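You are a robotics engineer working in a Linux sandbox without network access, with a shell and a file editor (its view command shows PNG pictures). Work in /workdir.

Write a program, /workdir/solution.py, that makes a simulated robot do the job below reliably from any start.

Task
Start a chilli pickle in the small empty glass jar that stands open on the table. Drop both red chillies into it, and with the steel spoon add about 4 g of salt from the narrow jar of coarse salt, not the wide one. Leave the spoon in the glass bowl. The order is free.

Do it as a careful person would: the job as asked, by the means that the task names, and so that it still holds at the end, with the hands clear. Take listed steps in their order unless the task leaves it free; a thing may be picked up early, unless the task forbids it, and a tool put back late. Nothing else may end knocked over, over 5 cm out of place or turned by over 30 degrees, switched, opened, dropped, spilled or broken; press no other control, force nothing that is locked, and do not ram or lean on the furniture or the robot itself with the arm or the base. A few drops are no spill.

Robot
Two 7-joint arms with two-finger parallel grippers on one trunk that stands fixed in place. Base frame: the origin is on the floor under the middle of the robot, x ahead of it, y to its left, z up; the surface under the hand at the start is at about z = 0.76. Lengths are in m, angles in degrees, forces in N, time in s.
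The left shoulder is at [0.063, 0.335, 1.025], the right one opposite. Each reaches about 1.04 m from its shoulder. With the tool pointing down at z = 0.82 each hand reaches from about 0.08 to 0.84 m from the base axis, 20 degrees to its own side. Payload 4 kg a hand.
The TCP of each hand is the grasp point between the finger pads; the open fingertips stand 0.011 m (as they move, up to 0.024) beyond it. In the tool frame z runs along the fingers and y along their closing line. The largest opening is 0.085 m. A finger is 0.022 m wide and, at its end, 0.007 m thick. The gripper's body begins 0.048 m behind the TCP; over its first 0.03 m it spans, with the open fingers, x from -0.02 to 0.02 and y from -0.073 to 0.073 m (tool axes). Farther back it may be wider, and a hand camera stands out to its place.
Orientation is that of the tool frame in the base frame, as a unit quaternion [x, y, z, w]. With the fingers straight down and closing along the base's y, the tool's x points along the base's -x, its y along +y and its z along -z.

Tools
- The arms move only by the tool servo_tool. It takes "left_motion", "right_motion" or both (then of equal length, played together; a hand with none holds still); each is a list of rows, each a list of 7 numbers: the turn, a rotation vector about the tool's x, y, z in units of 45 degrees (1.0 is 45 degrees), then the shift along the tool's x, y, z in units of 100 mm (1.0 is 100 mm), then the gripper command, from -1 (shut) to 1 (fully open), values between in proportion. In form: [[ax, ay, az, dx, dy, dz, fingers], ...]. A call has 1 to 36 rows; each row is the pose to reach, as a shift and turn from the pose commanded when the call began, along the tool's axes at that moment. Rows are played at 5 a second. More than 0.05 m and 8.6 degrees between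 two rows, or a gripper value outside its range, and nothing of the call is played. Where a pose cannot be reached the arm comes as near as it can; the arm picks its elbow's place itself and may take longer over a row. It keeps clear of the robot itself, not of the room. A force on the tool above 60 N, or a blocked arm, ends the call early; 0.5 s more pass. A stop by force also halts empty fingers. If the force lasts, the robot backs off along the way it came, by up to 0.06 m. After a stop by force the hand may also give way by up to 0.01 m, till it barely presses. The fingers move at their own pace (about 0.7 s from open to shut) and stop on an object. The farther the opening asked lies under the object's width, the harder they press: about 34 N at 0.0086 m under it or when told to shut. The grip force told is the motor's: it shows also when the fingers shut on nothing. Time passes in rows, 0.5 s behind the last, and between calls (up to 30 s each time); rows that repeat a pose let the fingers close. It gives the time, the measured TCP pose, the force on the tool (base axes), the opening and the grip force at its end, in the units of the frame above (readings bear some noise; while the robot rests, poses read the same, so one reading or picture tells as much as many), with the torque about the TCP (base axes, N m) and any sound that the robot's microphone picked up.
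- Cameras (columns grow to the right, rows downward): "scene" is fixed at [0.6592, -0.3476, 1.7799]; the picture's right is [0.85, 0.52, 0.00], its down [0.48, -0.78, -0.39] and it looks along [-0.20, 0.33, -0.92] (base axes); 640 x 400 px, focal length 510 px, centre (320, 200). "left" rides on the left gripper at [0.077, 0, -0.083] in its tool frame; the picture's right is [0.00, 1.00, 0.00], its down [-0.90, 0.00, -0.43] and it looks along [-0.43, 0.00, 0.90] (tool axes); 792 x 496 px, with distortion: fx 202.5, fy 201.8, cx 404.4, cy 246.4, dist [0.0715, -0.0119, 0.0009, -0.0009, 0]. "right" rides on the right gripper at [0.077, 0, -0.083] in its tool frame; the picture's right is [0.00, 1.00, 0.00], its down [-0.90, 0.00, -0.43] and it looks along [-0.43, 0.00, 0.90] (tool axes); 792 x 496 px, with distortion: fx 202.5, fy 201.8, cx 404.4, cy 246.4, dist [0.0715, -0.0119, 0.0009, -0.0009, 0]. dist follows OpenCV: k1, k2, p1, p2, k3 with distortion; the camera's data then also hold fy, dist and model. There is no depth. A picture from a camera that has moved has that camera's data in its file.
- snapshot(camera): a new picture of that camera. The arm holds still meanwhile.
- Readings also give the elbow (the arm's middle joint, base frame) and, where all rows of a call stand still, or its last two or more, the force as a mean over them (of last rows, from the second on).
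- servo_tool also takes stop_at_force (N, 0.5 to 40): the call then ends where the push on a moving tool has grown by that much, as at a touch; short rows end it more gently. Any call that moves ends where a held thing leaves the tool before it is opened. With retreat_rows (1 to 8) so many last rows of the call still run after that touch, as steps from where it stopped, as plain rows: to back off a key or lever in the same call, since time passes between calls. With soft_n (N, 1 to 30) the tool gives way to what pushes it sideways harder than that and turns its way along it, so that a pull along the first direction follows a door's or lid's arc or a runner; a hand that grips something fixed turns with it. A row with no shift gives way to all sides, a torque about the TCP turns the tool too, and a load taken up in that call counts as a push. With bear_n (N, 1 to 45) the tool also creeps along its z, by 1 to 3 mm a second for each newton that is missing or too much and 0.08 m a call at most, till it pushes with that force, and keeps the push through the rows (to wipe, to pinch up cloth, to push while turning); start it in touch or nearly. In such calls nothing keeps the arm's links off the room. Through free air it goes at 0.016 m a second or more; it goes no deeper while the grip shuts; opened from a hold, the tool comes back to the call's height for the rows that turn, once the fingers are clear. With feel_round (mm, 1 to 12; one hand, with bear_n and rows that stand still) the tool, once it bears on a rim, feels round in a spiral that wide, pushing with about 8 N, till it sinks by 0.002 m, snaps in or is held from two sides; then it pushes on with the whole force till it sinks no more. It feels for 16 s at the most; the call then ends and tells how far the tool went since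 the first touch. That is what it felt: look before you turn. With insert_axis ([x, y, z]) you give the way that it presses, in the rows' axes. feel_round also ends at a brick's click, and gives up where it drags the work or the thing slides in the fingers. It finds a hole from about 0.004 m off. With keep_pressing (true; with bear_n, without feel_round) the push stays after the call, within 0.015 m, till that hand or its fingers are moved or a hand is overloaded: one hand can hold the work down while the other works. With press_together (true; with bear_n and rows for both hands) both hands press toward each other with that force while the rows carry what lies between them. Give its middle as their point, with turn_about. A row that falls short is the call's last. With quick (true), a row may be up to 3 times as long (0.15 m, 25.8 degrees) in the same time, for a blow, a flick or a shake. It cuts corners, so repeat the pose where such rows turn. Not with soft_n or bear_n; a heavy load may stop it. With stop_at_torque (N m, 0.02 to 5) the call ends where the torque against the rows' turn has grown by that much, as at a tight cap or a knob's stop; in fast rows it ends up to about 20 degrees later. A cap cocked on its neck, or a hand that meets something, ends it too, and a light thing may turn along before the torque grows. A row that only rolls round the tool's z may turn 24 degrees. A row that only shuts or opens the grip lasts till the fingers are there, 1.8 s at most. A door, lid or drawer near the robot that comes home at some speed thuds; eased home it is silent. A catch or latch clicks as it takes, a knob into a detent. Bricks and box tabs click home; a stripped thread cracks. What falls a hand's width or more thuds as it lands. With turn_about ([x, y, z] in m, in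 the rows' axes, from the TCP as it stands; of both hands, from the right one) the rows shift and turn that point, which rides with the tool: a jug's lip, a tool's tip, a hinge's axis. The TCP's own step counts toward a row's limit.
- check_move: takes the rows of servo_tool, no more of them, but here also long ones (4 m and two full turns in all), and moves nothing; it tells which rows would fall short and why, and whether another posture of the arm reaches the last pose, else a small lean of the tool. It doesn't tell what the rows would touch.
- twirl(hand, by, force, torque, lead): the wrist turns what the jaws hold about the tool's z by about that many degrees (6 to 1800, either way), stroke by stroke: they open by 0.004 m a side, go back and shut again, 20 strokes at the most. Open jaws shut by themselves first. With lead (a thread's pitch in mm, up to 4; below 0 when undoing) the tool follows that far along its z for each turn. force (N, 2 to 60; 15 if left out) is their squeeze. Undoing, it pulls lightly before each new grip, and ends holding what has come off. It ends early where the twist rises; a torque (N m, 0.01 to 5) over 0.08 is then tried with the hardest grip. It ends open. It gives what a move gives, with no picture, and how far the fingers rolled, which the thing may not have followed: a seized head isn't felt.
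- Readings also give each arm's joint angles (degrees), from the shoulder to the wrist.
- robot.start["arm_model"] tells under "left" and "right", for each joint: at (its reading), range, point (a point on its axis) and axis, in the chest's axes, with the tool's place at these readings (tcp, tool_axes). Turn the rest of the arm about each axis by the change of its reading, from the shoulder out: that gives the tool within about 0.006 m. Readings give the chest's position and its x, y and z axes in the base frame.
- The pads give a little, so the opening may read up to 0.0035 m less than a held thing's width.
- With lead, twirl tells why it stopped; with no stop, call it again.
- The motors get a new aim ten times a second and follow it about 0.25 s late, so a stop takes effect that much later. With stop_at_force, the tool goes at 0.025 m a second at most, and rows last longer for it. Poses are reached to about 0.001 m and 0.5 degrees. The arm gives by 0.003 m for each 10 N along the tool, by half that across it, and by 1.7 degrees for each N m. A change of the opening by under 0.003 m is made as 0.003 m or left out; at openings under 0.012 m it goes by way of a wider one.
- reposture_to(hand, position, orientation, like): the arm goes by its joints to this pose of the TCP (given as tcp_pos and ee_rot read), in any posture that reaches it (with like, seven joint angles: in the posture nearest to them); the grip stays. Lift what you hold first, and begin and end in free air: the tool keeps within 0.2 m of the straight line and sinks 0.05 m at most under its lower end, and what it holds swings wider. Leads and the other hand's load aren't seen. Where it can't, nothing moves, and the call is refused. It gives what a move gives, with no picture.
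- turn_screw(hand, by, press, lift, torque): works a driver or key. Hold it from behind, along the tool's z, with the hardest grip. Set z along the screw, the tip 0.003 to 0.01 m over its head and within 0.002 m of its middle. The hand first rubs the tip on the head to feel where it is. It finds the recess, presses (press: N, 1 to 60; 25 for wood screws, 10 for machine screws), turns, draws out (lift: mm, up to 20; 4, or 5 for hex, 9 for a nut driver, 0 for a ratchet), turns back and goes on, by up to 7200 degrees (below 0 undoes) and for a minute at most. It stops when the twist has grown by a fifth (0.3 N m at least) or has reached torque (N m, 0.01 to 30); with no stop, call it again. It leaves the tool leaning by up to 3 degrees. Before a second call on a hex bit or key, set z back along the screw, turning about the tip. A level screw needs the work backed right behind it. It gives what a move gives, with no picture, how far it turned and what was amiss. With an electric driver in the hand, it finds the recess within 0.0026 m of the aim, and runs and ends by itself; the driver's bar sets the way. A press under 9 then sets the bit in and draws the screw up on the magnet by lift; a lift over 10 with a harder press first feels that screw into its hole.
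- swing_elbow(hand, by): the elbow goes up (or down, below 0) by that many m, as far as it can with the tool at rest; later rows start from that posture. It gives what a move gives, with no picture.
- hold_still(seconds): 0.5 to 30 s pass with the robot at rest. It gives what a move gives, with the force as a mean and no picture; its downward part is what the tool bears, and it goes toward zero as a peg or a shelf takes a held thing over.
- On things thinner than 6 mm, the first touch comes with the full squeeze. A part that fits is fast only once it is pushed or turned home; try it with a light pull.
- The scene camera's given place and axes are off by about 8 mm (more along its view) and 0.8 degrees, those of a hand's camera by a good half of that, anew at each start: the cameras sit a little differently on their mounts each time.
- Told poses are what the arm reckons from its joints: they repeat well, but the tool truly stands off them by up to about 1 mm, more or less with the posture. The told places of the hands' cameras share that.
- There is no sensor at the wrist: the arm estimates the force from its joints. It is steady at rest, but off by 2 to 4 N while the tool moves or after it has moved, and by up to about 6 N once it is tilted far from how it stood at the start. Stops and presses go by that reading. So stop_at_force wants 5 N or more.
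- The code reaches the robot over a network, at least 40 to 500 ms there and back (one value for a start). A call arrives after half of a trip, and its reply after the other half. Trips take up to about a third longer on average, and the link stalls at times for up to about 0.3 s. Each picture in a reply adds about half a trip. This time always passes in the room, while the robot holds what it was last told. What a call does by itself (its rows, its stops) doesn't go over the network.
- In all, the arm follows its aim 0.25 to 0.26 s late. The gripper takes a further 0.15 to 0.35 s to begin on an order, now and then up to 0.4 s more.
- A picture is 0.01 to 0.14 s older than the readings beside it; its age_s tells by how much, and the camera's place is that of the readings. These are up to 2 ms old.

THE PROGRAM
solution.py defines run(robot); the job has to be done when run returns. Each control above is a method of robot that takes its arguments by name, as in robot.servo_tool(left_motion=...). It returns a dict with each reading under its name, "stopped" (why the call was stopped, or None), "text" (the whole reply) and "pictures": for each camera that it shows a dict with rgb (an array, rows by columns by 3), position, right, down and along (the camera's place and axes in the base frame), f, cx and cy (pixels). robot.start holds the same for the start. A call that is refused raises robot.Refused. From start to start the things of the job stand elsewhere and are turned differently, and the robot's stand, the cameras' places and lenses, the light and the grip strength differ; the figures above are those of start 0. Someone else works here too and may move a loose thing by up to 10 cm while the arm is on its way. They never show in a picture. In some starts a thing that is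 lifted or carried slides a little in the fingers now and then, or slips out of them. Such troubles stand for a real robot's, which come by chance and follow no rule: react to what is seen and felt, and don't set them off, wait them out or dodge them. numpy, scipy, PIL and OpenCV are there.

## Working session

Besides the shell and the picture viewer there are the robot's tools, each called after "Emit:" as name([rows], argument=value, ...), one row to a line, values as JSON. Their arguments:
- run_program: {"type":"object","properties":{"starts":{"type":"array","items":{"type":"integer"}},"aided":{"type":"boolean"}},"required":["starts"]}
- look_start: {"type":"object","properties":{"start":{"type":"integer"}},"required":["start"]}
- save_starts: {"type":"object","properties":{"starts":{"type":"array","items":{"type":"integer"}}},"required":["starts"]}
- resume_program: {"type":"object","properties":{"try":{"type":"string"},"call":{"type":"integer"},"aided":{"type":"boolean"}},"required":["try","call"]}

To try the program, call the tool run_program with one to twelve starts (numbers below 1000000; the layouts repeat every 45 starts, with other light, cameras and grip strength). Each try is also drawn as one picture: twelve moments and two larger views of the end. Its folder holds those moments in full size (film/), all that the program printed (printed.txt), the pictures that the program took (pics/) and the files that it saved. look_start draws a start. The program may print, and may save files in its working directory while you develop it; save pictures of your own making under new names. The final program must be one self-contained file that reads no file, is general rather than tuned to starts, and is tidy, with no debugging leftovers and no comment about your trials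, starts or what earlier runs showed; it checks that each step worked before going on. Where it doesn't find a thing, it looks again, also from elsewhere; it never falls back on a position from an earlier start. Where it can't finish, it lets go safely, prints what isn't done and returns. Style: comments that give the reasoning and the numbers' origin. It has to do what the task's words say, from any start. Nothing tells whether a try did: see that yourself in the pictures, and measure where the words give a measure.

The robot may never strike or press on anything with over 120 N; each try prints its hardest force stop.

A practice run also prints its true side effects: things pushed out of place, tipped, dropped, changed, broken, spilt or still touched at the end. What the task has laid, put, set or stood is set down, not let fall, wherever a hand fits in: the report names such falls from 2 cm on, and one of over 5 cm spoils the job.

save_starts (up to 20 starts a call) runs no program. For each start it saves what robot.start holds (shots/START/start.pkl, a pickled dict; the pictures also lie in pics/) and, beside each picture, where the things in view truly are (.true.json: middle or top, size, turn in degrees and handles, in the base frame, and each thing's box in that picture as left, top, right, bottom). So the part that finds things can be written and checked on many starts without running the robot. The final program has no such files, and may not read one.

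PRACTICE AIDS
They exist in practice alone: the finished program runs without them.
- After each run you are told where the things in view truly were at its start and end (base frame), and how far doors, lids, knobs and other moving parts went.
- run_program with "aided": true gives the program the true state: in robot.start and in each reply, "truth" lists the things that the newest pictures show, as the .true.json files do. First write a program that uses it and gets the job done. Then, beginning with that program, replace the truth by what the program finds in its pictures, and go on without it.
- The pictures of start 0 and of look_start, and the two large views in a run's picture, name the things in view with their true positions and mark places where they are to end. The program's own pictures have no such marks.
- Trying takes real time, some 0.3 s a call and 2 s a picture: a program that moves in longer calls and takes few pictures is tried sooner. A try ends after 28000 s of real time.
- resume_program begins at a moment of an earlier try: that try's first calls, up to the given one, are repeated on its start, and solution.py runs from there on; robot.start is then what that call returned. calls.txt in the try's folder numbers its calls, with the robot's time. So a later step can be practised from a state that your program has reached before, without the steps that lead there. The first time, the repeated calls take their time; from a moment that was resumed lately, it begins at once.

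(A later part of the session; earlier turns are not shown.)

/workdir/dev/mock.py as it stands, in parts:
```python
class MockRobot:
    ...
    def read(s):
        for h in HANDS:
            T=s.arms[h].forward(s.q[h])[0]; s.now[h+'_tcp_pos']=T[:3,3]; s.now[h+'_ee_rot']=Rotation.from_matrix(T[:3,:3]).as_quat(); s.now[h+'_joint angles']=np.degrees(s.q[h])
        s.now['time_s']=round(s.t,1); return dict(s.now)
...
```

Emit:
run_program(starts=[89,46,50,55], aided=true)

```text
start 89: the program ran to its end; ended at 152 s after 76 calls; force stops 0; side effects: none; picture: runs/034_start89/film.png
truly, at the start (base frame, m): chilli middle [0.357, -0.323, 0.763], turned 57.0 degrees; empty jar middle [0.692, -0.072, 0.819], turned 39.0 degrees; chilli middle [0.24, -0.319, 0.764], turned -6.0 degrees; spoon middle [0.683, 0.11, 0.8], turned 13.0 degrees; salt jar middle [0.835, 0.023, 0.821], turned 11.0 degrees; glass bowl middle [0.638, 0.108, 0.787], turned -90.0 degrees; candle middle [0.49, 0.115, 0.782], turned -90.0 degrees; ginger slice middle [0.504, -0.003, 0.773], turned -170.0 degrees; ginger slice middle [0.502, -0.002, 0.768], turned -90.0 degrees; ginger slice middle [0.533, -0.01, 0.768], turned 120.0 degrees; ginger slice middle [0.499, -0.031, 0.768], turned -20.0 degrees; white saucer middle [0.515, -0.02, 0.769], turned -90.0 degrees; ginger slice middle [0.527, -0.041, 0.767], turned 50.0 degrees; leafy twig middle [0.634, 0.032, 0.766], turned -90.0 degrees; lemon wedge middle [0.521, 0.331, 0.77], turned -85.0 degrees; lemon wedge middle [0.552, 0.331, 0.771], turned -88.0 degrees
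truly, at the end (base frame, m): chilli middle [0.704, -0.062, 0.807], turned -63.0 degrees; empty jar middle [0.692, -0.072, 0.819], turned 39.0 degrees; chilli middle [0.688, -0.065, 0.793], turned -84.0 degrees; spoon middle [0.683, 0.11, 0.8], turned 13.0 degrees; salt jar middle [0.835, 0.023, 0.821], turned 11.0 degrees; glass bowl middle [0.638, 0.108, 0.787], turned -90.0 degrees; ginger slice middle [0.527, -0.042, 0.767], turned 49.0 degrees; leafy twig middle [0.634, 0.032, 0.766], turned -90.0 degrees; turmeric slice middle [0.515, -0.145, 0.773], turned -170.0 degrees; turmeric slice middle [0.518, -0.149, 0.768], turned -89.0 degrees; ginger slice middle [0.533, -0.01, 0.768], turned 120.0 degrees; turmeric slice middle [0.526, -0.172, 0.769], turned -20.0 degrees; blue saucer middle [0.515, -0.155, 0.769], turned -90.0 degrees; turmeric slice middle [0.5, -0.128, 0.768], turned 121.0 degrees; white saucer middle [0.515, -0.02, 0.769], turned -90.0 degrees; ginger slice middle [0.499, -0.031, 0.768], turned -20.0 degrees
Trying again: let fall.
Trying again: let fall.
In the jar: about 0.0 g of salt and 2 red chillies.

start 46: the program ran to its end; ended at 139 s after 74 calls; force stops 0; side effects: none; picture: runs/034_start46/film.png
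truly, at the start (base frame, m): chilli middle [0.246, -0.189, 0.763], turned -167.0 degrees; empty jar middle [0.725, -0.021, 0.819], turned 24.0 degrees; chilli middle [0.318, -0.356, 0.764], turned -32.0 degrees; spoon middle [0.683, 0.16, 0.8], turned 13.0 degrees; salt jar middle [0.791, 0.277, 0.821], turned -130.0 degrees; glass bowl middle [0.638, 0.158, 0.787], turned -90.0 degrees; turmeric slice middle [0.497, -0.114, 0.767], turned 50.0 degrees; turmeric slice middle [0.519, -0.097, 0.773], turned -170.0 degrees; chilli middle [0.509, -0.203, 0.764], turned -90.0 degrees; turmeric slice middle [0.526, -0.122, 0.769], turned -20.0 degrees; blue saucer middle [0.515, -0.105, 0.769], turned -90.0 degrees; turmeric slice middle [0.517, -0.1, 0.768], turned -90.0 degrees; turmeric slice middle [0.502, -0.08, 0.768], turned 120.0 degrees; chilli middle [0.509, -0.273, 0.763], turned -95.0 degrees; candle middle [0.49, 0.165, 0.782], turned -90.0 degrees; ginger slice middle [0.499, 0.019, 0.768], turned -20.0 degrees
truly, at the end (base frame, m): chilli middle [0.722, -0.028, 0.798], turned 58.0 degrees; empty jar middle [0.725, -0.021, 0.819], turned 24.0 degrees; chilli middle [0.733, -0.018, 0.793], turned 118.0 degrees; spoon middle [0.683, 0.16, 0.8], turned 13.0 degrees; salt jar middle [0.791, 0.277, 0.821], turned -130.0 degrees; glass bowl middle [0.638, 0.158, 0.787], turned -90.0 degrees; leafy twig middle [0.634, 0.082, 0.766], turned -90.0 degrees; ginger slice middle [0.533, 0.04, 0.768], turned 120.0 degrees; ginger slice middle [0.527, 0.009, 0.767], turned 50.0 degrees; white saucer middle [0.515, 0.03, 0.769], turned -90.0 degrees; ginger slice middle [0.504, 0.048, 0.773], turned -170.0 degrees; ginger slice middle [0.498, 0.018, 0.768],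 turned -20.0 degrees; ginger slice middle [0.502, 0.048, 0.768], turned -90.0 degrees; turmeric slice middle [0.515, -0.077, 0.768], turned 115.0 degrees; chilli middle [0.509, -0.273, 0.763], turned -95.0 degrees; turmeric slice middle [0.514, -0.097, 0.768], turned -98.0 degrees
Trying again: let fall.
Trying again: let fall.
In the jar: about 0.0 g of salt and 2 red chillies.

start 50: the program ran to its end; ended at 132 s after 76 calls; force stops 0; side effects: none; picture: runs/034_start50/film.png
truly, at the start (base frame, m): chilli middle [0.331, -0.124, 0.763], turned -177.0 degrees; empty jar middle [0.87, -0.073, 0.819], turned 153.0 degrees; chilli middle [0.391, -0.39, 0.764], turned -154.0 degrees; spoon middle [0.733, 0.11, 0.8], turned 13.0 degrees; salt jar middle [0.818, 0.228, 0.821], turned 152.0 degrees; glass bowl middle [0.688, 0.108, 0.787], turned -90.0 degrees; candle middle [0.54, 0.115, 0.782], turned -90.0 degrees
truly, at the end (base frame, m): chilli middle [0.923, -0.058, 0.807], turned 129.0 degrees; empty jar middle [0.91, -0.066, 0.819], turned 156.0 degrees; chilli middle [0.911, -0.074, 0.793], turned 136.0 degrees; spoon middle [0.733, 0.11, 0.8], turned 13.0 degrees; salt jar middle [0.818, 0.228, 0.821], turned 152.0 degrees; glass bowl middle [0.688, 0.108, 0.787], turned -90.0 degrees; turmeric end middle [0.978, -0.105, 0.765], turned -90.0 degrees; chopping board middle [0.937, -0.223, 0.764], turned -92.0 degrees; lemon wedge middle [0.571, 0.331, 0.77], turned -85.0 degrees; red pepper spike middle [0.794, -0.25, 0.77], turned -90.0 degrees; lemon wedge middle [0.572, 0.377, 0.77], turned -98.0 degrees; lemon wedge middle [0.602, 0.331, 0.771], turned -88.0 degrees; chopstick middle [0.943, -0.236, 0.77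], turned -128.0 degrees; lemon wedge middle [0.603, 0.38, 0.771], turned -91.0 degrees; steel plate middle [0.59, 0.355, 0.77], turned -90.0 degrees; lemon wedge middle [0.632, 0.331, 0.77], turned -100.0 degrees
Trying again: let fall.
Trying again: let fall.
In the jar: about 0.0 g of salt and 2 red chillies.

start 55: the program ran to its end; ended at 138 s after 75 calls; force stops 0; side effects: none; picture: runs/034_start55/film.png
truly, at the start (base frame, m): chilli middle [0.347, -0.091, 0.763], turned -120.0 degrees; empty jar middle [0.638, -0.052, 0.819], turned 21.0 degrees; chilli middle [0.331, -0.254, 0.764], turned 32.0 degrees; spoon middle [0.683, 0.16, 0.8], turned 13.0 degrees; salt jar middle [0.939, 0.022, 0.821], turned 110.0 degrees; glass bowl middle [0.638, 0.158, 0.787], turned -90.0 degrees; chilli middle [0.509, -0.203, 0.764], turned -90.0 degrees; turmeric slice middle [0.497, -0.114, 0.767], turned 50.0 degrees; chilli middle [0.509, -0.273, 0.763], turned -95.0 degrees; candle middle [0.49, 0.165, 0.782], turned -90.0 degrees; turmeric slice middle [0.519, -0.097, 0.773], turned -170.0 degrees; turmeric slice middle [0.526, -0.122, 0.769], turned -20.0 degrees; blue saucer middle [0.515, -0.105, 0.769], turned -90.0 degrees; turmeric slice middle [0.517, -0.1, 0.768], turned -90.0 degrees; turmeric slice middle [0.502, -0.08, 0.768], turned 120.0 degrees; chilli middle [0.508, -0.335, 0.763], turned -89.0 degrees
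truly, at the end (base frame, m): chilli middle [0.645, -0.046, 0.804], turned -26.0 degrees; empty jar middle [0.638, -0.052, 0.819], turned 21.0 degrees; chilli middle [0.64, -0.06, 0.799], turned -64.0 degrees; spoon middle [0.683, 0.16, 0.8], turned 13.0 degrees; salt jar middle [0.939, 0.022, 0.821], turned 110.0 degrees; glass bowl middle [0.638, 0.158, 0.787], turned -90.0 degrees; turmeric slice middle [0.519, -0.097, 0.773], turned -171.0 degrees; turmeric slice middle [0.518, -0.1, 0.768], turned -90.0 degrees; turmeric slice middle [0.525, -0.123, 0.769], turned -21.0 degrees; blue saucer middle [0.515, -0.105, 0.769], turned -90.0 degrees; turmeric slice middle [0.502, -0.08, 0.768], turned 120.0 degrees; turmeric slice middle [0.502, -0.106, 0.767], turned 58.0 degrees; ginger slice middle [0.527, 0.009, 0.767], turned 50.0 degrees; ginger slice middle [0.499, 0.016, 0.768], turned -24.0 degrees; ginger slice middle [0.533, 0.04, 0.768], turned 120.0 degrees; white saucer middle [0.515, 0.03, 0.769], turned -90.0 degrees
Trying again: let fall.
Trying again: let fall.
In the jar: about 0.0 g of salt and 2 red chillies.
```

```bash
cd /workdir; for s in 89 46 50 55; do echo "=== $s"; grep -E "LET FALL|MISHAP|   pod |down|grasp|pinch plans|STEP|BARRED" runs/034_start$s/log.txt | grep -v "pic " | cut -c1-260; done
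```

```text
=== 89
   pinch plans [(np.float64(14.4), 'left'), (np.float64(22.7), 'right')]
   pod [ 0.2354 -0.3111  0.7645] [array([ 0.2359, -0.314 ,  0.7645])] (0.0, (0, 0, 0)) [[0.357, -0.323, 0.763], [0.24, -0.319, 0.764], [0.509, -0.253, 0.764], [0.509, -0.323, 0.763], [0.508, -0.385, 0.763]]
   down None [ 0.0001  0.0001 -0.0001]
   grasp left chilli 0.0104 20.2 [0.3, 1.8, 0.8] 44.5
LET FALL [ 0.50616343 -0.1377715 ]
MISHAP let fall  53.8 None [array([ 0.506, -0.138,  0.86 ]), array([ 0.57, -0.28,  1.05])]
   pinch plans [(np.float64(23.8), 'left'), (np.float64(8.0), 'right')]
   pod [ 0.3574 -0.3204  0.7645] [array([ 0.3544, -0.3207,  0.7645])] (0.0, (180, 0, 0)) [[0.357, -0.323, 0.763], [0.505, -0.142, 0.776], [0.509, -0.323, 0.763], [0.508, -0.385, 0.763], [0.509, -0.253, 0.764]]
   down None [-0.0007 -0.      0.0001]
   grasp right chilli 0.0091 20.0 [-1.1, -0.6, 0.4] 67.9
   pinch plans [(np.float64(13.9), 'left'), (np.float64(10.9), 'right')]
   pod [ 0.5031 -0.139   0.7735] [array([ 0.5029, -0.1376,  0.7735])] (0.0, (180, 0, 0)) [[0.704, -0.062, 0.807], [0.505, -0.142, 0.776], [0.509, -0.253, 0.764]]
   down stopped in row 5 (right hand): the force on the tool changed by as much as was asked; the commanded pose now lies on the row's line, as far along as the tool got [0.0005 0.0004 0.0061]
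   grasp right chilli 0.0087 19.7 [-1.6, -1.5, 2.9] 105.2
LET FALL [ 0.52989647 -0.0315064 ]
MISHAP let fall  113.3 None [array([0.52, 0.33, 1.05]), array([ 0.53 , -0.032,  0.859])]
   pinch plans [(np.float64(12.9), 'left'), (np.float64(12.3), 'right')]
   pod [ 0.532  -0.0275  0.7765] [array([ 0.533 , -0.0261,  0.7765])] (0.0, (0, 0, 0)) [[0.704, -0.062, 0.807], [0.534, -0.033, 0.776]]
   down None [-0.0004  0.0004 -0.0003]
   grasp right chilli 0.0101 19.9 [-1.3, -0.9, 1.8] 134.8
STEP chillies 151.7
STEP clear 151.7
=== 46
   pinch plans [(np.float64(12.4), 'left'), (np.float64(10.4), 'right')]
   pod [ 0.2497 -0.1936  0.7645] [array([ 0.2482, -0.196 ,  0.7645])] (0.0, (0, 0, 0)) [[0.246, -0.189, 0.763], [0.318, -0.356, 0.764], [0.509, -0.203, 0.764], [0.509, -0.273, 0.763]]
   down None [-0.0001  0.0005  0.0006]
   grasp right chilli 0.0092 28.9 [0.5, 0.5, -0.6] 39.9
LET FALL [ 0.53454989 -0.10879571]
MISHAP let fall  49.2 None [array([0.519, 0.33 , 1.051]), array([ 0.534, -0.109,  0.86 ])]
   pinch plans [(np.float64(24.0), 'left'), (np.float64(8.8), 'right')]
   pod [ 0.3161 -0.3502  0.7645] [array([ 0.3126, -0.3548,  0.7645])] (0.0, (180, 0, 0)) [[0.548, -0.098, 0.775], [0.318, -0.356, 0.764], [0.508, -0.335, 0.763], [0.509, -0.273, 0.763], [0.509, -0.203, 0.764]]
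   down None [-0.001   0.0005 -0.0001]
   grasp right chilli 0.01 29.1 [-0.4, 0.2, -1.1] 58.9
   pinch plans [(np.float64(14.5), 'left'), (np.float64(12.5), 'right')]
   pod [ 0.5522 -0.0986  0.7675] [array([ 0.5507, -0.0999,  0.7675])] (0.0, (0, 0, 0)) [[0.548, -0.098, 0.775], [0.733, -0.018, 0.793], [0.509, -0.203, 0.764]]
   down stopped in row 5 (right hand): the force on the tool changed by as much as was asked; the commanded pose now lies on the row's line, as far along as the tool got [0.0019 0.0009 0.0085]
   grasp right chilli 0.0092 28.9 [1.6, -0.1, 0.7] 94.7
LET FALL [0.52262786 0.01251609]
MISHAP let fall  102.8 None [array([0.52, 0.33, 1.05]), array([0.521, 0.012, 0.86 ])]
   pinch plans [(np.float64(12.4), 'left'), (np.float64(12.6), 'right')]
   pod [0.5221 0.0118 0.7765] [array([0.5221, 0.0115, 0.7765])] (0.0, (0, 0, 0)) [[0.52, 0.015, 0.778], [0.733, -0.018, 0.793]]
   down None [ 0.0001 -0.0005  0.001 ]
   grasp left chilli 0.0096 28.6 [0.7, 0.4, -0.3] 123.6
STEP chillies 138.4
STEP clear 138.4
=== 50
   pinch plans [(np.float64(25.9), 'left'), (np.float64(8.6), 'right')]
   pod [ 0.3982 -0.3895  0.7645] [array([ 0.3981, -0.3912,  0.7645])] (0.0, (180, 0, 0)) [[0.331, -0.124, 0.763], [0.391, -0.39, 0.764], [0.558, -0.385, 0.763], [0.559, -0.323, 0.763], [0.559, -0.253, 0.764]]
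   down None [-0.0001  0.0007 -0.0004]
   grasp right chilli 0.0101 39.9 [0.0, -1.5, 2.1] 37.6
LET FALL [ 0.56529288 -0.16280023]
MISHAP let fall  46.6 None [array([0.52, 0.33, 1.05]), array([ 0.566, -0.162,  0.86 ])]
   pinch plans [(np.float64(11.9), 'left'), (np.float64(8.8), 'right')]
   pod [ 0.3302 -0.1269  0.7645] [array([ 0.3308, -0.1265,  0.7645])] (0.0, (180, 0, 0)) [[0.331, -0.124, 0.763], [0.547, -0.17, 0.776]]
   down None [ 0.0005 -0.0001  0.0006]
   grasp right chilli 0.0091 39.8 [0.8, -1.4, 2.1] 55.7
   pinch plans [(np.float64(15.9), 'left'), (np.float64(11.5), 'right')]
   pod [ 0.5482 -0.1685  0.7735] [array([ 0.5517, -0.1705,  0.7735])] (0.0, (0, 0, 0)) [[0.912, -0.062, 0.808], [0.547, -0.17, 0.776], [0.559, -0.253, 0.764]]
   down None [0.0002 0.0008 0.0014]
   grasp right chilli 0.0097 40.2 [0.0, -0.8, 1.2] 88.8
LET FALL [ 0.57565932 -0.03732805]
MISHAP let fall  96.7 None [array([0.52, 0.33, 1.05]), array([ 0.575, -0.037,  0.86 ])]
   pinch plans [(np.float64(13.6), 'left'), (np.float64(12.8), 'right')]
   pod [ 0.5701 -0.0415  0.7765] [array([ 0.5731, -0.0413,  0.7765])] (0.0, (0, 0, 0)) [[0.923, -0.058, 0.807], [0.576, -0.037, 0.775]]
   down None [-0.      0.0004 -0.0001]
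   grasp right chilli 0.0101 40.0 [0.4, -0.5, 1.1] 117.1
STEP chillies 132.2
STEP clear 132.2
=== 55
   pinch plans [(np.float64(13.8), 'left'), (np.float64(8.3), 'right')]
   pod [ 0.3228 -0.2506  0.7645] [array([ 0.3234, -0.2523,  0.7645])] (0.0, (0, 0, 0)) [[0.347, -0.091, 0.763], [0.331, -0.254, 0.764], [0.509, -0.273, 0.763], [0.509, -0.203, 0.764], [0.508, -0.335, 0.763]]
   down None [-0.0006 -0.0003  0.0003]
   grasp right chilli 0.0104 21.8 [-0.6, -2.0, -2.1] 38.2
LET FALL [ 0.51966315 -0.11743634]
MISHAP let fall  46.9 None [array([0.52, 0.33, 1.05]), array([ 0.519, -0.118,  0.86 ])]
   pinch plans [(np.float64(11.6), 'left'), (np.float64(9.4), 'right')]
   pod [ 0.3542 -0.0947  0.7645] [array([ 0.3529, -0.0937,  0.7645])] (0.0, (0, 0, 0)) [[0.347, -0.091, 0.763], [0.508, -0.132, 0.772], [0.509, -0.203, 0.764]]
   down None [0.0001 0.0002 0.0004]
   grasp right chilli 0.0091 21.6 [-0.4, -0.5, 0.0] 55.6
   pinch plans [(np.float64(13.8), 'left'), (np.float64(11.1), 'right')]
   pod [ 0.5028 -0.1316  0.7675] [array([ 0.5021, -0.1301,  0.7675])] (0.0, (0, 0, 0)) [[0.645, -0.046, 0.804], [0.508, -0.132, 0.772], [0.509, -0.203, 0.764], [0.509, -0.273, 0.763]]
   down stopped in row 5 (right hand): the force on the tool changed by as much as was asked; the commanded pose now lies on the row's line, as far along as the tool got [0.0014 0.0012 0.0072]
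   grasp right chilli 0.0088 22.1 [-2.2, -1.4, 1.0] 88.2
LET FALL [0.49516909 0.01612341]
MISHAP let fall  97.9 None [array([0.52, 0.33, 1.05]), array([0.495, 0.015, 0.86 ])]
   pinch plans [(np.float64(18.3), 'left'), (np.float64(12.4), 'right')]
   pod [0.5093 0.0069 0.7765] [array([0.5054, 0.009 , 0.7765])] (0.0, (180, 0, 0)) [[0.645, -0.046, 0.804], [0.511, 0.009, 0.78]]
   down None [-0.0003 -0.0009  0.    ]
   grasp right chilli 0.0091 21.5 [-0.6, -1.8, -0.8] 120.1
STEP chillies 138.1
STEP clear 138.1
```

```bash
cd /workdir && python3 dev/strip.py solution.py && wc -l solution.py && cp solution.py dev/final_v2.py && python3 -c "import ast;ast.parse(open('solution.py').read());print('ok')" && awk 'length>120' solution.py | wc -l && diff dev/final_v1.py dev/final_v2.py
```

```text
unused local survey layer
2317 lines; longest 120 ; over 130: 0 ; over 120: 0
2317 solution.py
ok
0
765,769c765,769
< def find_chillies(pictures, grid):
<     """Red pods, plainest first, each as a pose on its middle with x along it. They are about 70 by 9 mm,
<     two to three times as red as the cloth and as bright, which the dark spikes of pepper are not. In one
<     close picture they score 2.6 or more, the spikes 2.1; in the mean of several far ones 2.0 and 1.5."""
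<     points = grid.points(TABLE + POD_RADIUS + 0.0015)
---
> def pods_at(pictures, grid, lift):
>     """Red pods that lie so far over the cloth: each one's score, amount of red, and pose on its middle with x along
>     it. They are about 70 by 9 mm, two to three times as red as the cloth and as bright, which the dark spikes of pepper
>     are not. In one close picture they score 2.6 or more, the spikes 2.1; in the mean of several far ones 2 and 1.5."""
>     points = grid.points(TABLE + lift + POD_RADIUS + 0.0015)
788,789c788,796
<             pods.append((score, pose(middle, axes(UP, axis + bend[1] * side))))
<     return [pod for _, pod in sorted(pods, key=lambda found: -found[0])]
---
>             pods.append((score, np.sum(red[parts == k] - 1.55), pose(middle, axes(UP, axis + bend[1] * side))))
>     return pods
> 
> 
> def find_chillies(pictures, grid, lifts=(0.0,)):
>     """The pods' poses, plainest first. Most red shows at the height where the pictures agree on a pod."""
>     found = [pod for lift in lifts for pod in pods_at(pictures, grid, lift)]
>     return [pod for _, red, pod in sorted(found, key=lambda each: -each[0])
>             if not any(more > red and gap(pod, other)[0] < 0.025 for _, more, other in found)]
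2062a2070,2074
> def lift_of(pod):
>     """How far over the cloth a pod lies: one that has slipped from the hand may have fallen on something."""
>     return pod[2, 3] - POD_RADIUS - TABLE
> 
> 
2064c2076
<     """The fingertips either side of a lying pod, their lowest corner 0.5 mm over the table. The tool
---
>     """The fingertips either side of a lying pod, their lowest corner 0.5 mm over its underside. The tool
2067c2079
<     height = TABLE + 0.0005 - FINGERTIP * R[2, 2] + 0.011 * abs(R[2, 0]) + 0.012 * abs(R[2, 1])
---
>     height = TABLE + lift_of(pod) + 0.0005 - FINGERTIP * R[2, 2] + 0.011 * abs(R[2, 0]) + 0.012 * abs(R[2, 1])
2096c2108
<     def chillies_outside(self, pictures, grid):
---
>     def chillies_outside(self, pictures, grid, lifts=(0.0,)):
2101c2113
<         return find_chillies(pictures, grid)
---
>         return find_chillies(pictures, grid, lifts)
2103a2116
>         """All over the table, and up to 30 mm over it, which takes in the saucers and the board."""
2106,2107c2119,2120
<         pictures = []
<         for views, side in ((NEAR_VIEWS, 0.6), (VIEWS, 0.6), (MORE_VIEWS, 0.9)):
---
>         pictures, grid = [], Grid((0.12, -0.9), (1.32, 0.9), 0.002)
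>         for views in (NEAR_VIEWS, VIEWS, MORE_VIEWS):
2109c2122
<             self.pods = self.chillies_outside(pictures, Grid((0.12, -side), (1.32, side), 0.002))[:2 - self.pods_in]
---
>             self.pods = self.chillies_outside(pictures, grid, np.linspace(0, 0.03, 11))[:2 - self.pods_in]
2140a2154,2155
>         if lift_of(pod) > 0.002:        # it is seen, so what the map has over it is only the shadow of its support
>             self.room.clear(pod[:3, 3], 0.04)
2155c2170,2171
<         """Takes the first of the known pods. Where that turns out to lie elsewhere, it only notes where."""
---
>         """Takes the first of the known pods. Where that turns out to lie elsewhere, it only notes where.
>         Among other things the fingers open only 7 mm wider than the pod on each side, and stop at a lighter touch."""
2156a2173,2174
>         on_cloth = lift_of(pod) < 0.002
>         opening, touch = (0.036, 12) if on_cloth else (0.024, 7)
2159,2160c2177,2178
<         index = self.go_best(hand, [(penalty, pinch_keys(pinch(pod, *way))) for penalty, way in ways], opening=0.036)
<         seen = self.chillies_outside([self.view(hand)], Grid.around(pod[:3, 3], 0.17, 0.001))
---
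>         index = self.go_best(hand, [(penalty, pinch_keys(pinch(pod, *way))) for penalty, way in ways], opening=opening)
>         seen = self.chillies_outside([self.view(hand)], Grid.around(pod[:3, 3], 0.17, 0.001), [lift_of(pod)])
2171c2189
<         self.move(hand, grip, step=0.005, stop_at_force=12)
---
>         self.move(hand, grip, step=0.005, stop_at_force=touch)
2176c2194,2195
<             self.pods.insert(0, seen)       # it lies about where it was; the next look tells where
---
>             if on_cloth:
>                 self.pods.insert(0, seen)       # it lies about where it was; the next look tells where
```

Emit:
run_program(starts=[90,91,92,93,94,95,96,97], aided=false)

```text
start 90: the program ran to its end; ended at 321 s after 180 calls; force stops 0; side effects: none; picture: runs/035_start90/film.png
truly, at the start (base frame, m): chilli middle [0.407, -0.336, 0.763], turned -3.0 degrees; empty jar middle [0.629, -0.146, 0.819], turned -7.0 degrees; chilli middle [0.33, -0.187, 0.764], turned 115.0 degrees; spoon middle [0.683, 0.11, 0.8], turned 13.0 degrees; salt jar middle [0.82, 0.041, 0.821], turned 2.0 degrees; glass bowl middle [0.638, 0.108, 0.787], turned -90.0 degrees; candle middle [0.49, 0.115, 0.782], turned -90.0 degrees; ginger slice middle [0.504, -0.003, 0.773], turned -170.0 degrees; ginger slice middle [0.502, -0.002, 0.768], turned -90.0 degrees; ginger slice middle [0.499, -0.031, 0.768], turned -20.0 degrees; white saucer middle [0.515, -0.02, 0.769], turned -90.0 degrees; ginger slice middle [0.533, -0.01, 0.768], turned 120.0 degrees; turmeric slice middle [0.497, -0.164, 0.767], turned 50.0 degrees; ginger slice middle [0.527, -0.041, 0.767], turned 50.0 degrees; turmeric slice middle [0.502, -0.13, 0.768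], turned 120.0 degrees; turmeric slice middle [0.519, -0.147, 0.773], turned -170.0 degrees
truly, at the end (base frame, m): chilli middle [0.627, -0.143, 0.796], turned 84.0 degrees; empty jar middle [0.629, -0.146, 0.819], turned -7.0 degrees; chilli middle [0.631, -0.141, 0.792], turned -179.0 degrees; spoon middle [0.602, 0.093, 0.799], turned -160.0 degrees; salt jar middle [0.829, 0.028, 0.821], turned 1.0 degrees; glass bowl middle [0.64, 0.11, 0.787], turned -90.0 degrees; leafy twig middle [0.634, 0.032, 0.766], turned -90.0 degrees; turmeric slice middle [0.519, -0.147, 0.773], turned -170.0 degrees; turmeric slice middle [0.497, -0.164, 0.767], turned 50.0 degrees; turmeric slice middle [0.526, -0.172, 0.769], turned -20.0 degrees; turmeric slice middle [0.517, -0.15, 0.768], turned -90.0 degrees; blue saucer middle [0.515, -0.155, 0.769], turned -90.0 degrees; turmeric slice middle [0.502, -0.13, 0.768], turned 120.0 degrees; chilli middle [0.509, -0.253, 0.764], turned -90.0 degrees; ginger slice middle [0.533, -0.01, 0.768], turned 120.0 degrees; chilli middle [0.509, -0.323, 0.763], turned -95.0 degrees
In the jar: about 3.7 g of salt and 2 red chillies.

start 91: the program ran to its end; ended at 392 s after 208 calls; force stops 0; side effects: none; picture: runs/035_start91/film.png
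truly, at the start (base frame, m): chilli middle [0.246, -0.189, 0.763], turned -167.0 degrees; empty jar middle [0.725, -0.021, 0.819], turned 24.0 degrees; chilli middle [0.318, -0.356, 0.764], turned -32.0 degrees; spoon middle [0.683, 0.16, 0.8], turned 13.0 degrees; salt jar middle [0.791, 0.277, 0.821], turned -130.0 degrees; glass bowl middle [0.638, 0.158, 0.787], turned -90.0 degrees; candle middle [0.49, 0.165, 0.782], turned -90.0 degrees; ginger slice middle [0.504, 0.047, 0.773], turned -170.0 degrees; ginger slice middle [0.502, 0.048, 0.768], turned -90.0 degrees; turmeric slice middle [0.497, -0.114, 0.767], turned 50.0 degrees; turmeric slice middle [0.519, -0.097, 0.773], turned -170.0 degrees; ginger slice middle [0.499, 0.019, 0.768], turned -20.0 degrees; chilli middle [0.509, -0.203, 0.764], turned -90.0 degrees; turmeric slice middle [0.502, -0.08, 0.768], turned 120.0 degrees; blue saucer middle [0.515, -0.105, 0.769], turned -90.0 degrees; turmeric slice middle [0.517, -0.1, 0.768], turned -90.0 degrees
truly, at the end (base frame, m): chilli middle [0.757, -0.036, 0.796], turned 49.0 degrees; empty jar middle [0.755, -0.034, 0.819], turned 24.0 degrees; chilli middle [0.764, -0.043, 0.801], turned -17.0 degrees; spoon middle [0.615, 0.124, 0.799], turned -124.0 degrees; salt jar middle [0.79, 0.277, 0.821], turned -130.0 degrees; glass bowl middle [0.638, 0.158, 0.787], turned -90.0 degrees; turmeric slice middle [0.519, -0.097, 0.773], turned -170.0 degrees; turmeric slice middle [0.526, -0.122, 0.769], turned -20.0 degrees; lemon wedge middle [0.582, 0.381, 0.77], turned -100.0 degrees; turmeric slice middle [0.517, -0.1, 0.768], turned -90.0 degrees; blue saucer middle [0.515, -0.105, 0.769], turned -90.0 degrees; turmeric slice middle [0.502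, -0.08, 0.768], turned 120.0 degrees; lemon wedge middle [0.552, 0.381, 0.771], turned -88.0 degrees; turmeric slice middle [0.497, -0.114, 0.767], turned 50.0 degrees; red pepper spike middle [0.745, -0.2, 0.77], turned -90.0 degrees; ginger slice middle [0.527, 0.009, 0.767], turned 50.0 degrees
In the jar: about 4.0 g of salt and 2 red chillies.

start 92: the program ran to its end; ended at 376 s after 278 calls; force stops 0; side effects: none; picture: runs/035_start92/film.png
truly, at the start (base frame, m): chilli middle [0.373, -0.046, 0.763], turned -18.0 degrees; empty jar middle [0.686, -0.063, 0.819], turned 106.0 degrees; chilli middle [0.266, -0.33, 0.764], turned -121.0 degrees; spoon middle [0.683, 0.11, 0.8], turned 13.0 degrees; salt jar middle [0.926, 0.122, 0.821], turned 40.0 degrees; glass bowl middle [0.638, 0.108, 0.787], turned -90.0 degrees; turmeric slice middle [0.497, -0.164, 0.767], turned 50.0 degrees; turmeric slice middle [0.519, -0.147, 0.773], turned -170.0 degrees; chilli middle [0.509, -0.253, 0.764], turned -90.0 degrees; turmeric slice middle [0.526, -0.172, 0.769], turned -20.0 degrees; turmeric slice middle [0.502, -0.13, 0.768], turned 120.0 degrees; blue saucer middle [0.515, -0.155, 0.769], turned -90.0 degrees; turmeric slice middle [0.517, -0.15, 0.768], turned -90.0 degrees; chilli middle [0.509, -0.323, 0.763], turned -95.0 degrees; chilli middle [0.508, -0.385, 0.763], turned -89.0 degrees; ginger slice middle [0.499, -0.031, 0.768], turned -20.0 degrees
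truly, at the end (base frame, m): chilli middle [0.755, -0.1, 0.798], turned -78.0 degrees; empty jar middle [0.756, -0.1, 0.819], turned 95.0 degrees; chilli middle [0.76, -0.103, 0.792], turned -180.0 degrees; spoon middle [0.623, 0.071, 0.799], turned -114.0 degrees; salt jar middle [0.928, 0.12, 0.821], turned 43.0 degrees; glass bowl middle [0.64, 0.109, 0.787], turned -90.0 degrees; turmeric slice middle [0.519, -0.147, 0.773], turned -170.0 degrees; turmeric slice middle [0.526, -0.172, 0.769], turned -20.0 degrees; turmeric slice middle [0.517, -0.15, 0.768], turned -90.0 degrees; blue saucer middle [0.515, -0.155, 0.769], turned -90.0 degrees; turmeric slice middle [0.502, -0.13, 0.768], turned 120.0 degrees; turmeric slice middle [0.497, -0.164, 0.767], turned 50.0 degrees; ginger slice middle [0.52, -0.055, 0.767], turned 34.0 degrees; red pepper spike middle [0.744, -0.25, 0.77], turned -90.0 degrees; ginger slice middle [0.534, -0.026, 0.768], turned 103.0 degrees; white saucer middle [0.513, -0.032, 0.769], turned -108.0 degrees
Trying again: the spoon slipped out of the left hand.
Trying again: the left hand did not get hold of the chilli.
In the jar: about 3.8 g of salt and 2 red chillies.

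start 93: the program ran to its end; ended at 319 s after 158 calls; force stops 0; side effects: none; picture: runs/035_start93/film.png
truly, at the start (base frame, m): chilli middle [0.395, -0.054, 0.763], turned 85.0 degrees; empty jar middle [0.633, -0.161, 0.819], turned -79.0 degrees; chilli middle [0.263, -0.256, 0.764], turned -55.0 degrees; spoon middle [0.683, 0.16, 0.8], turned 13.0 degrees; salt jar middle [0.83, 0.035, 0.821], turned -155.0 degrees; glass bowl middle [0.638, 0.158, 0.787], turned -90.0 degrees; candle middle [0.49, 0.165, 0.782], turned -90.0 degrees; ginger slice middle [0.504, 0.048, 0.773], turned -170.0 degrees; ginger slice middle [0.502, 0.048, 0.768], turned -90.0 degrees; ginger slice middle [0.499, 0.019, 0.768], turned -20.0 degrees; ginger slice middle [0.533, 0.04, 0.768], turned 120.0 degrees; white saucer middle [0.515, 0.03, 0.769], turned -90.0 degrees; ginger slice middle [0.527, 0.009, 0.767], turned 50.0 degrees; chilli middle [0.509, -0.203, 0.764], turned -90.0 degrees; leafy twig middle [0.634, 0.082, 0.766], turned -90.0 degrees; turmeric slice middle [0.497, -0.114, 0.767], turned 50.0 degrees
truly, at the end (base frame, m): chilli middle [0.626, -0.155, 0.797], turned 127.0 degrees; empty jar middle [0.634, -0.161, 0.819], turned -79.0 degrees; chilli middle [0.636, -0.165, 0.793], turned -173.0 degrees; spoon middle [0.617, 0.126, 0.799], turned -125.0 degrees; salt jar middle [0.833, 0.033, 0.821], turned -157.0 degrees; glass bowl middle [0.64, 0.16, 0.787], turned -90.0 degrees; chilli middle [0.509, -0.203, 0.764], turned -90.0 degrees; turmeric slice middle [0.526, -0.122, 0.769], turned -20.0 degrees; chilli middle [0.509, -0.273, 0.763], turned -95.0 degrees; turmeric slice middle [0.519, -0.097, 0.773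], turned -170.0 degrees; turmeric slice middle [0.497, -0.114, 0.767], turned 50.0 degrees; blue saucer middle [0.515, -0.105, 0.769], turned -90.0 degrees; turmeric slice middle [0.517, -0.1, 0.768], turned -90.0 degrees; leafy twig middle [0.634, 0.082, 0.766], turned -90.0 degrees; turmeric slice middle [0.502, -0.08, 0.768], turned 120.0 degrees; chilli middle [0.508, -0.335, 0.763], turned -89.0 degrees
In the jar: about 3.6 g of salt and 2 red chillies.

start 94: the program ran to its end; ended at 311 s after 185 calls; force stops 0; side effects: none; picture: runs/035_start94/film.png
truly, at the start (base frame, m): chilli middle [0.252, -0.004, 0.763], turned 149.0 degrees; empty jar middle [0.664, 0.085, 0.819], turned 146.0 degrees; chilli middle [0.261, -0.267, 0.764], turned -72.0 degrees; spoon middle [0.683, 0.26, 0.8], turned 13.0 degrees; salt jar middle [0.982, 0.264, 0.821], turned -75.0 degrees; glass bowl middle [0.638, 0.258, 0.787], turned -90.0 degrees; candle middle [0.49, 0.265, 0.782], turned -90.0 degrees; chilli middle [0.509, -0.173, 0.763], turned -95.0 degrees; chilli middle [0.509, -0.103, 0.764], turned -90.0 degrees; chilli middle [0.508, -0.235, 0.763], turned -89.0 degrees; ginger slice middle [0.504, 0.147, 0.773], turned -170.0 degrees; lemon wedge middle [0.521, 0.481, 0.77], turned -85.0 degrees; ginger slice middle [0.502, 0.148, 0.768], turned -90.0 degrees; turmeric slice middle [0.497, -0.014, 0.767], turned 50.0 degrees; lemon wedge middle [0.552, 0.481, 0.771], turned -88.0 degrees; turmeric slice middle [0.526, -0.022, 0.769], turned -20.0 degrees
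truly, at the end (base frame, m): chilli middle [0.679, 0.01, 0.808], turned 80.0 degrees; empty jar middle [0.664, 0.013, 0.819], turned 144.0 degrees; chilli middle [0.662, 0.002, 0.794], turned 107.0 degrees; spoon middle [0.611, 0.233, 0.799], turned -135.0 degrees; salt jar middle [0.981, 0.264, 0.821], turned -75.0 degrees; glass bowl middle [0.641, 0.262, 0.787], turned -90.0 degrees; ginger slice middle [0.527, 0.109, 0.767], turned 50.0 degrees; turmeric slice middle [0.519, 0.003, 0.773], turned -170.0 degrees; ginger slice middle [0.499, 0.119, 0.768], turned -20.0 degrees; turmeric slice middle [0.502, 0.02, 0.768], turned 120.0 degrees; ginger slice middle [0.504, 0.147, 0.773], turned -170.0 degrees; ginger slice middle [0.533, 0.14, 0.768], turned 120.0 degrees; white saucer middle [0.515, 0.13, 0.769], turned -90.0 degrees; turmeric slice middle [0.517, 0.0, 0.768], turned -90.0 degrees; ginger slice middle [0.502, 0.148, 0.768], turned -90.0 degrees; blue saucer middle [0.515, -0.005, 0.769], turned -90.0 degrees
In the jar: about 3.7 g of salt and 2 red chillies.

start 95: the program ran to its end; ended at 331 s after 199 calls; force stops 0; side effects: none; picture: runs/035_start95/film.png
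truly, at the start (base frame, m): chilli middle [0.331, -0.124, 0.763], turned -177.0 degrees; empty jar middle [0.87, -0.073, 0.819], turned 153.0 degrees; chilli middle [0.391, -0.39, 0.764], turned -154.0 degrees; spoon middle [0.733, 0.11, 0.8], turned 13.0 degrees; salt jar middle [0.818, 0.228, 0.821], turned 152.0 degrees; glass bowl middle [0.688, 0.108, 0.787], turned -90.0 degrees
truly, at the end (base frame, m): chilli middle [0.851, -0.089, 0.798], turned 23.0 degrees; empty jar middle [0.853, -0.092, 0.819], turned 153.0 degrees; chilli middle [0.856, -0.091, 0.791], turned -157.0 degrees; spoon middle [0.664, 0.08, 0.799], turned -130.0 degrees; salt jar middle [0.819, 0.228, 0.821], turned 152.0 degrees; glass bowl middle [0.689, 0.112, 0.787], turned -91.0 degrees; lemon wedge middle [0.632, 0.331, 0.77], turned -100.0 degrees; lemon wedge middle [0.602, 0.331, 0.771], turned -88.0 degrees; red pepper spike middle [0.794, -0.25, 0.77], turned -90.0 degrees; lemon wedge middle [0.631, 0.38, 0.77], turned -83.0 degrees; lemon wedge middle [0.571, 0.331, 0.77], turned -85.0 degrees; turmeric slice middle [0.569, -0.147, 0.773], turned -170.0 degrees; turmeric slice middle [0.576, -0.172, 0.769], turned -20.0 degrees; lemon wedge middle [0.603, 0.38, 0.771], turned -91.0 degrees; turmeric slice middle [0.567, -0.15, 0.768], turned -90.0 degrees; steel plate middle [0.59, 0.355, 0.77], turned -90.0 degrees
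In the jar: about 4.0 g of salt and 2 red chillies.

start 96: the program ran to its end; ended at 318 s after 178 calls; force stops 0; side effects: none; picture: runs/035_start96/film.png
truly, at the start (base frame, m): chilli middle [0.272, -0.059, 0.763], turned 114.0 degrees; empty jar middle [0.783, -0.034, 0.819], turned 82.0 degrees; chilli middle [0.304, -0.275, 0.764], turned 122.0 degrees; spoon middle [0.683, 0.11, 0.8], turned 13.0 degrees; salt jar middle [0.954, 0.12, 0.821], turned -77.0 degrees; glass bowl middle [0.638, 0.108, 0.787], turned -90.0 degrees; turmeric slice middle [0.519, -0.147, 0.773], turned -170.0 degrees; turmeric slice middle [0.497, -0.164, 0.767], turned 50.0 degrees; turmeric slice middle [0.502, -0.13, 0.768], turned 120.0 degrees; turmeric slice middle [0.517, -0.15, 0.768], turned -90.0 degrees; blue saucer middle [0.515, -0.155, 0.769], turned -90.0 degrees; turmeric slice middle [0.526, -0.172, 0.769], turned -20.0 degrees; chilli middle [0.509, -0.253, 0.764], turned -90.0 degrees; ginger slice middle [0.499, -0.031, 0.768], turned -20.0 degrees; ginger slice middle [0.527, -0.041, 0.767], turned 50.0 degrees; ginger slice middle [0.504, -0.003, 0.773], turned -170.0 degrees
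truly, at the end (base frame, m): chilli middle [0.776, -0.066, 0.808], turned 124.0 degrees; empty jar middle [0.765, -0.076, 0.819], turned 102.0 degrees; chilli middle [0.77, -0.083, 0.792], turned -179.0 degrees; spoon middle [0.623, 0.073, 0.799], turned -114.0 degrees; salt jar middle [0.955, 0.118, 0.821], turned -78.0 degrees; glass bowl middle [0.64, 0.11, 0.787], turned -90.0 degrees; turmeric slice middle [0.519, -0.147, 0.773], turned -170.0 degrees; turmeric slice middle [0.526, -0.172, 0.769], turned -20.0 degrees; turmeric slice middle [0.517, -0.15, 0.768], turned -90.0 degrees; blue saucer middle [0.515, -0.155, 0.769], turned -90.0 degrees; turmeric slice middle [0.502, -0.13, 0.768], turned 120.0 degrees; ginger slice middle [0.527, -0.041, 0.767], turned 50.0 degrees; turmeric slice middle [0.497, -0.164, 0.767], turned 50.0 degrees; red pepper spike middle [0.745, -0.25, 0.77], turned -90.0 degrees; ginger slice middle [0.533, -0.01, 0.768], turned 120.0 degrees; leafy twig middle [0.634, 0.032, 0.766], turned -90.0 degrees
In the jar: about 4.0 g of salt and 2 red chillies.

start 97: the program ran to its end; ended at 351 s after 203 calls; force stops 0; side effects: none; picture: runs/035_start97/film.png
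truly, at the start (base frame, m): chilli middle [0.316, -0.014, 0.763], turned -58.0 degrees; empty jar middle [0.849, -0.075, 0.819], turned -19.0 degrees; chilli middle [0.287, -0.255, 0.764], turned 92.0 degrees; spoon middle [0.683, 0.11, 0.8], turned 13.0 degrees; salt jar middle [0.904, 0.263, 0.821], turned 176.0 degrees; glass bowl middle [0.638, 0.108, 0.787], turned -90.0 degrees; turmeric slice middle [0.502, -0.13, 0.768], turned 120.0 degrees; turmeric slice middle [0.497, -0.164, 0.767], turned 50.0 degrees; turmeric slice middle [0.519, -0.147, 0.773], turned -170.0 degrees; candle middle [0.49, 0.115, 0.782], turned -90.0 degrees; ginger slice middle [0.499, -0.031, 0.768], turned -20.0 degrees; turmeric slice middle [0.517, -0.15, 0.768], turned -90.0 degrees; blue saucer middle [0.515, -0.155, 0.769], turned -90.0 degrees; ginger slice middle [0.504, -0.003, 0.773], turned -170.0 degrees; turmeric slice middle [0.526, -0.172, 0.769], turned -20.0 degrees; ginger slice middle [0.502, -0.002, 0.768], turned -90.0 degrees
truly, at the end (base frame, m): chilli middle [0.851, -0.09, 0.796], turned -129.0 degrees; empty jar middle [0.852, -0.088, 0.819], turned -19.0 degrees; chilli middle [0.855, -0.09, 0.792], turned 160.0 degrees; spoon middle [0.624, 0.073, 0.799], turned -114.0 degrees; salt jar middle [0.907, 0.263, 0.821], turned 173.0 degrees; glass bowl middle [0.64, 0.111, 0.787], turned -90.0 degrees; steel bowl middle [0.83, 0.395, 0.815], turned -90.0 degrees; red pepper spike middle [0.744, -0.25, 0.77], turned -90.0 degrees; clay cup middle [0.725, 0.405, 0.78], turned -90.0 degrees; chopstick middle [0.85, -0.265, 0.77], turned -131.0 degrees; chopping board middle [0.887, -0.223, 0.764], turned -92.0 degrees; chopstick middle [0.893, -0.236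, 0.77], turned -128.0 degrees; leafy twig middle [0.634, 0.032, 0.766], turned -90.0 degrees; lemon wedge middle [0.582, 0.331, 0.77], turned -100.0 degrees; turmeric end middle [0.928, -0.105, 0.765], turned -90.0 degrees; turmeric slice middle [0.526, -0.172, 0.769], turned -20.0 degrees
In the jar: about 3.6 g of salt and 2 red chillies.
```

```bash
cd /workdir && cat dev/floor.py | head -60 && python3 dev/floor.py 035 4 90 91 92 93 94 95 96 97
```

```text
"""floor.py RUN COLS start[:index] ... : the jar's floor in the last picture taken straight down into it (tidy builds)"""
exec(open('/workdir/dev/devlib.py').read()); DEBUG=lambda *a:None
run=sys.argv[1]; ims=[]
for a in sys.argv[3:]:
    s,*k=map(int,a.split(':')); P=runpics(s,run); tops=[]
    for n,p in P.items():
        if p.name!='right' or not 0.985<p.eye[2]<1.1: continue
        if abs(p.tool[2,1])<0.5: continue       # rolled, as for the top views
        p.opening=0.002
        place,score=find_vessel([p],'empty jar',p.eye,0.04)
        if score>0.35 and np.linalg.norm((p.eye-place)[:2])<0.025: tops.append((n,p,place))
    print(s,[(n,round(salt_by_colour(p,pl),2),round(salt_by_change(p,tops[0][1],pl),2) if n!=tops[0][0] else 0) for n,p,pl in tops])
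    if not tops: continue
    n,p,rim=tops[k[0] if k else -1]
    pts=Grid.around(rim,0.04,0.000125).points(JAR_FLOOR)
    g=cv2.remap(p.rgb,p.project(pts).astype(np.float32),None,cv2.INTER_LANCZOS4).astype(np.float32)[...,1:].mean(2)
    lo,hi=np.percentile(g,20),np.percentile(g,99.7); g=np.dstack([np.clip((g-lo)/(hi-lo),0,1)*255]*3).astype(np.uint8).copy()
    cv2.putText(g,'%d:%s'%(s,n),(5,20),0,0.6,(255,255,0),2); ims.append(g)
save(tile(ims,int(sys.argv[2])))
cal 90 552 4.4
90 [('090', 2.85, 0), ('111', 2.85, np.float64(3.23)), ('131', 3.42, np.float64(3.8))]
cal 91 824 4.3
91 [('097', 4.08, 0), ('118', 2.47, np.float64(2.21)), ('139', 3.42, np.float64(3.66)), ('163', 3.9, np.float64(4.07))]
cal 92 820 3.8
92 [('202', 7.41, 0), ('222', 3.99, np.float64(3.44))]
cal 93 825 3.8
93 [('089', 3.9, 0), ('111', 3.8, np.float64(3.37))]
cal 94 876 3.9
94 [('109', 3.9, 0), ('130', 3.61, np.float64(3.9))]
cal 95 921 3.7
95 [('100', 3.04, 0), ('120', 3.33, np.float64(3.77)), ('152', 3.71, np.float64(4.59))]
cal 96 850 3.8
96 [('108', 4.08, 0), ('129', 4.08, np.float64(4.1))]
cal 97 962 3.8
97 [('095', 6.17, 0), ('123', 3.14, np.float64(2.79)), ('158', 3.52, np.float64(3.61))]
```

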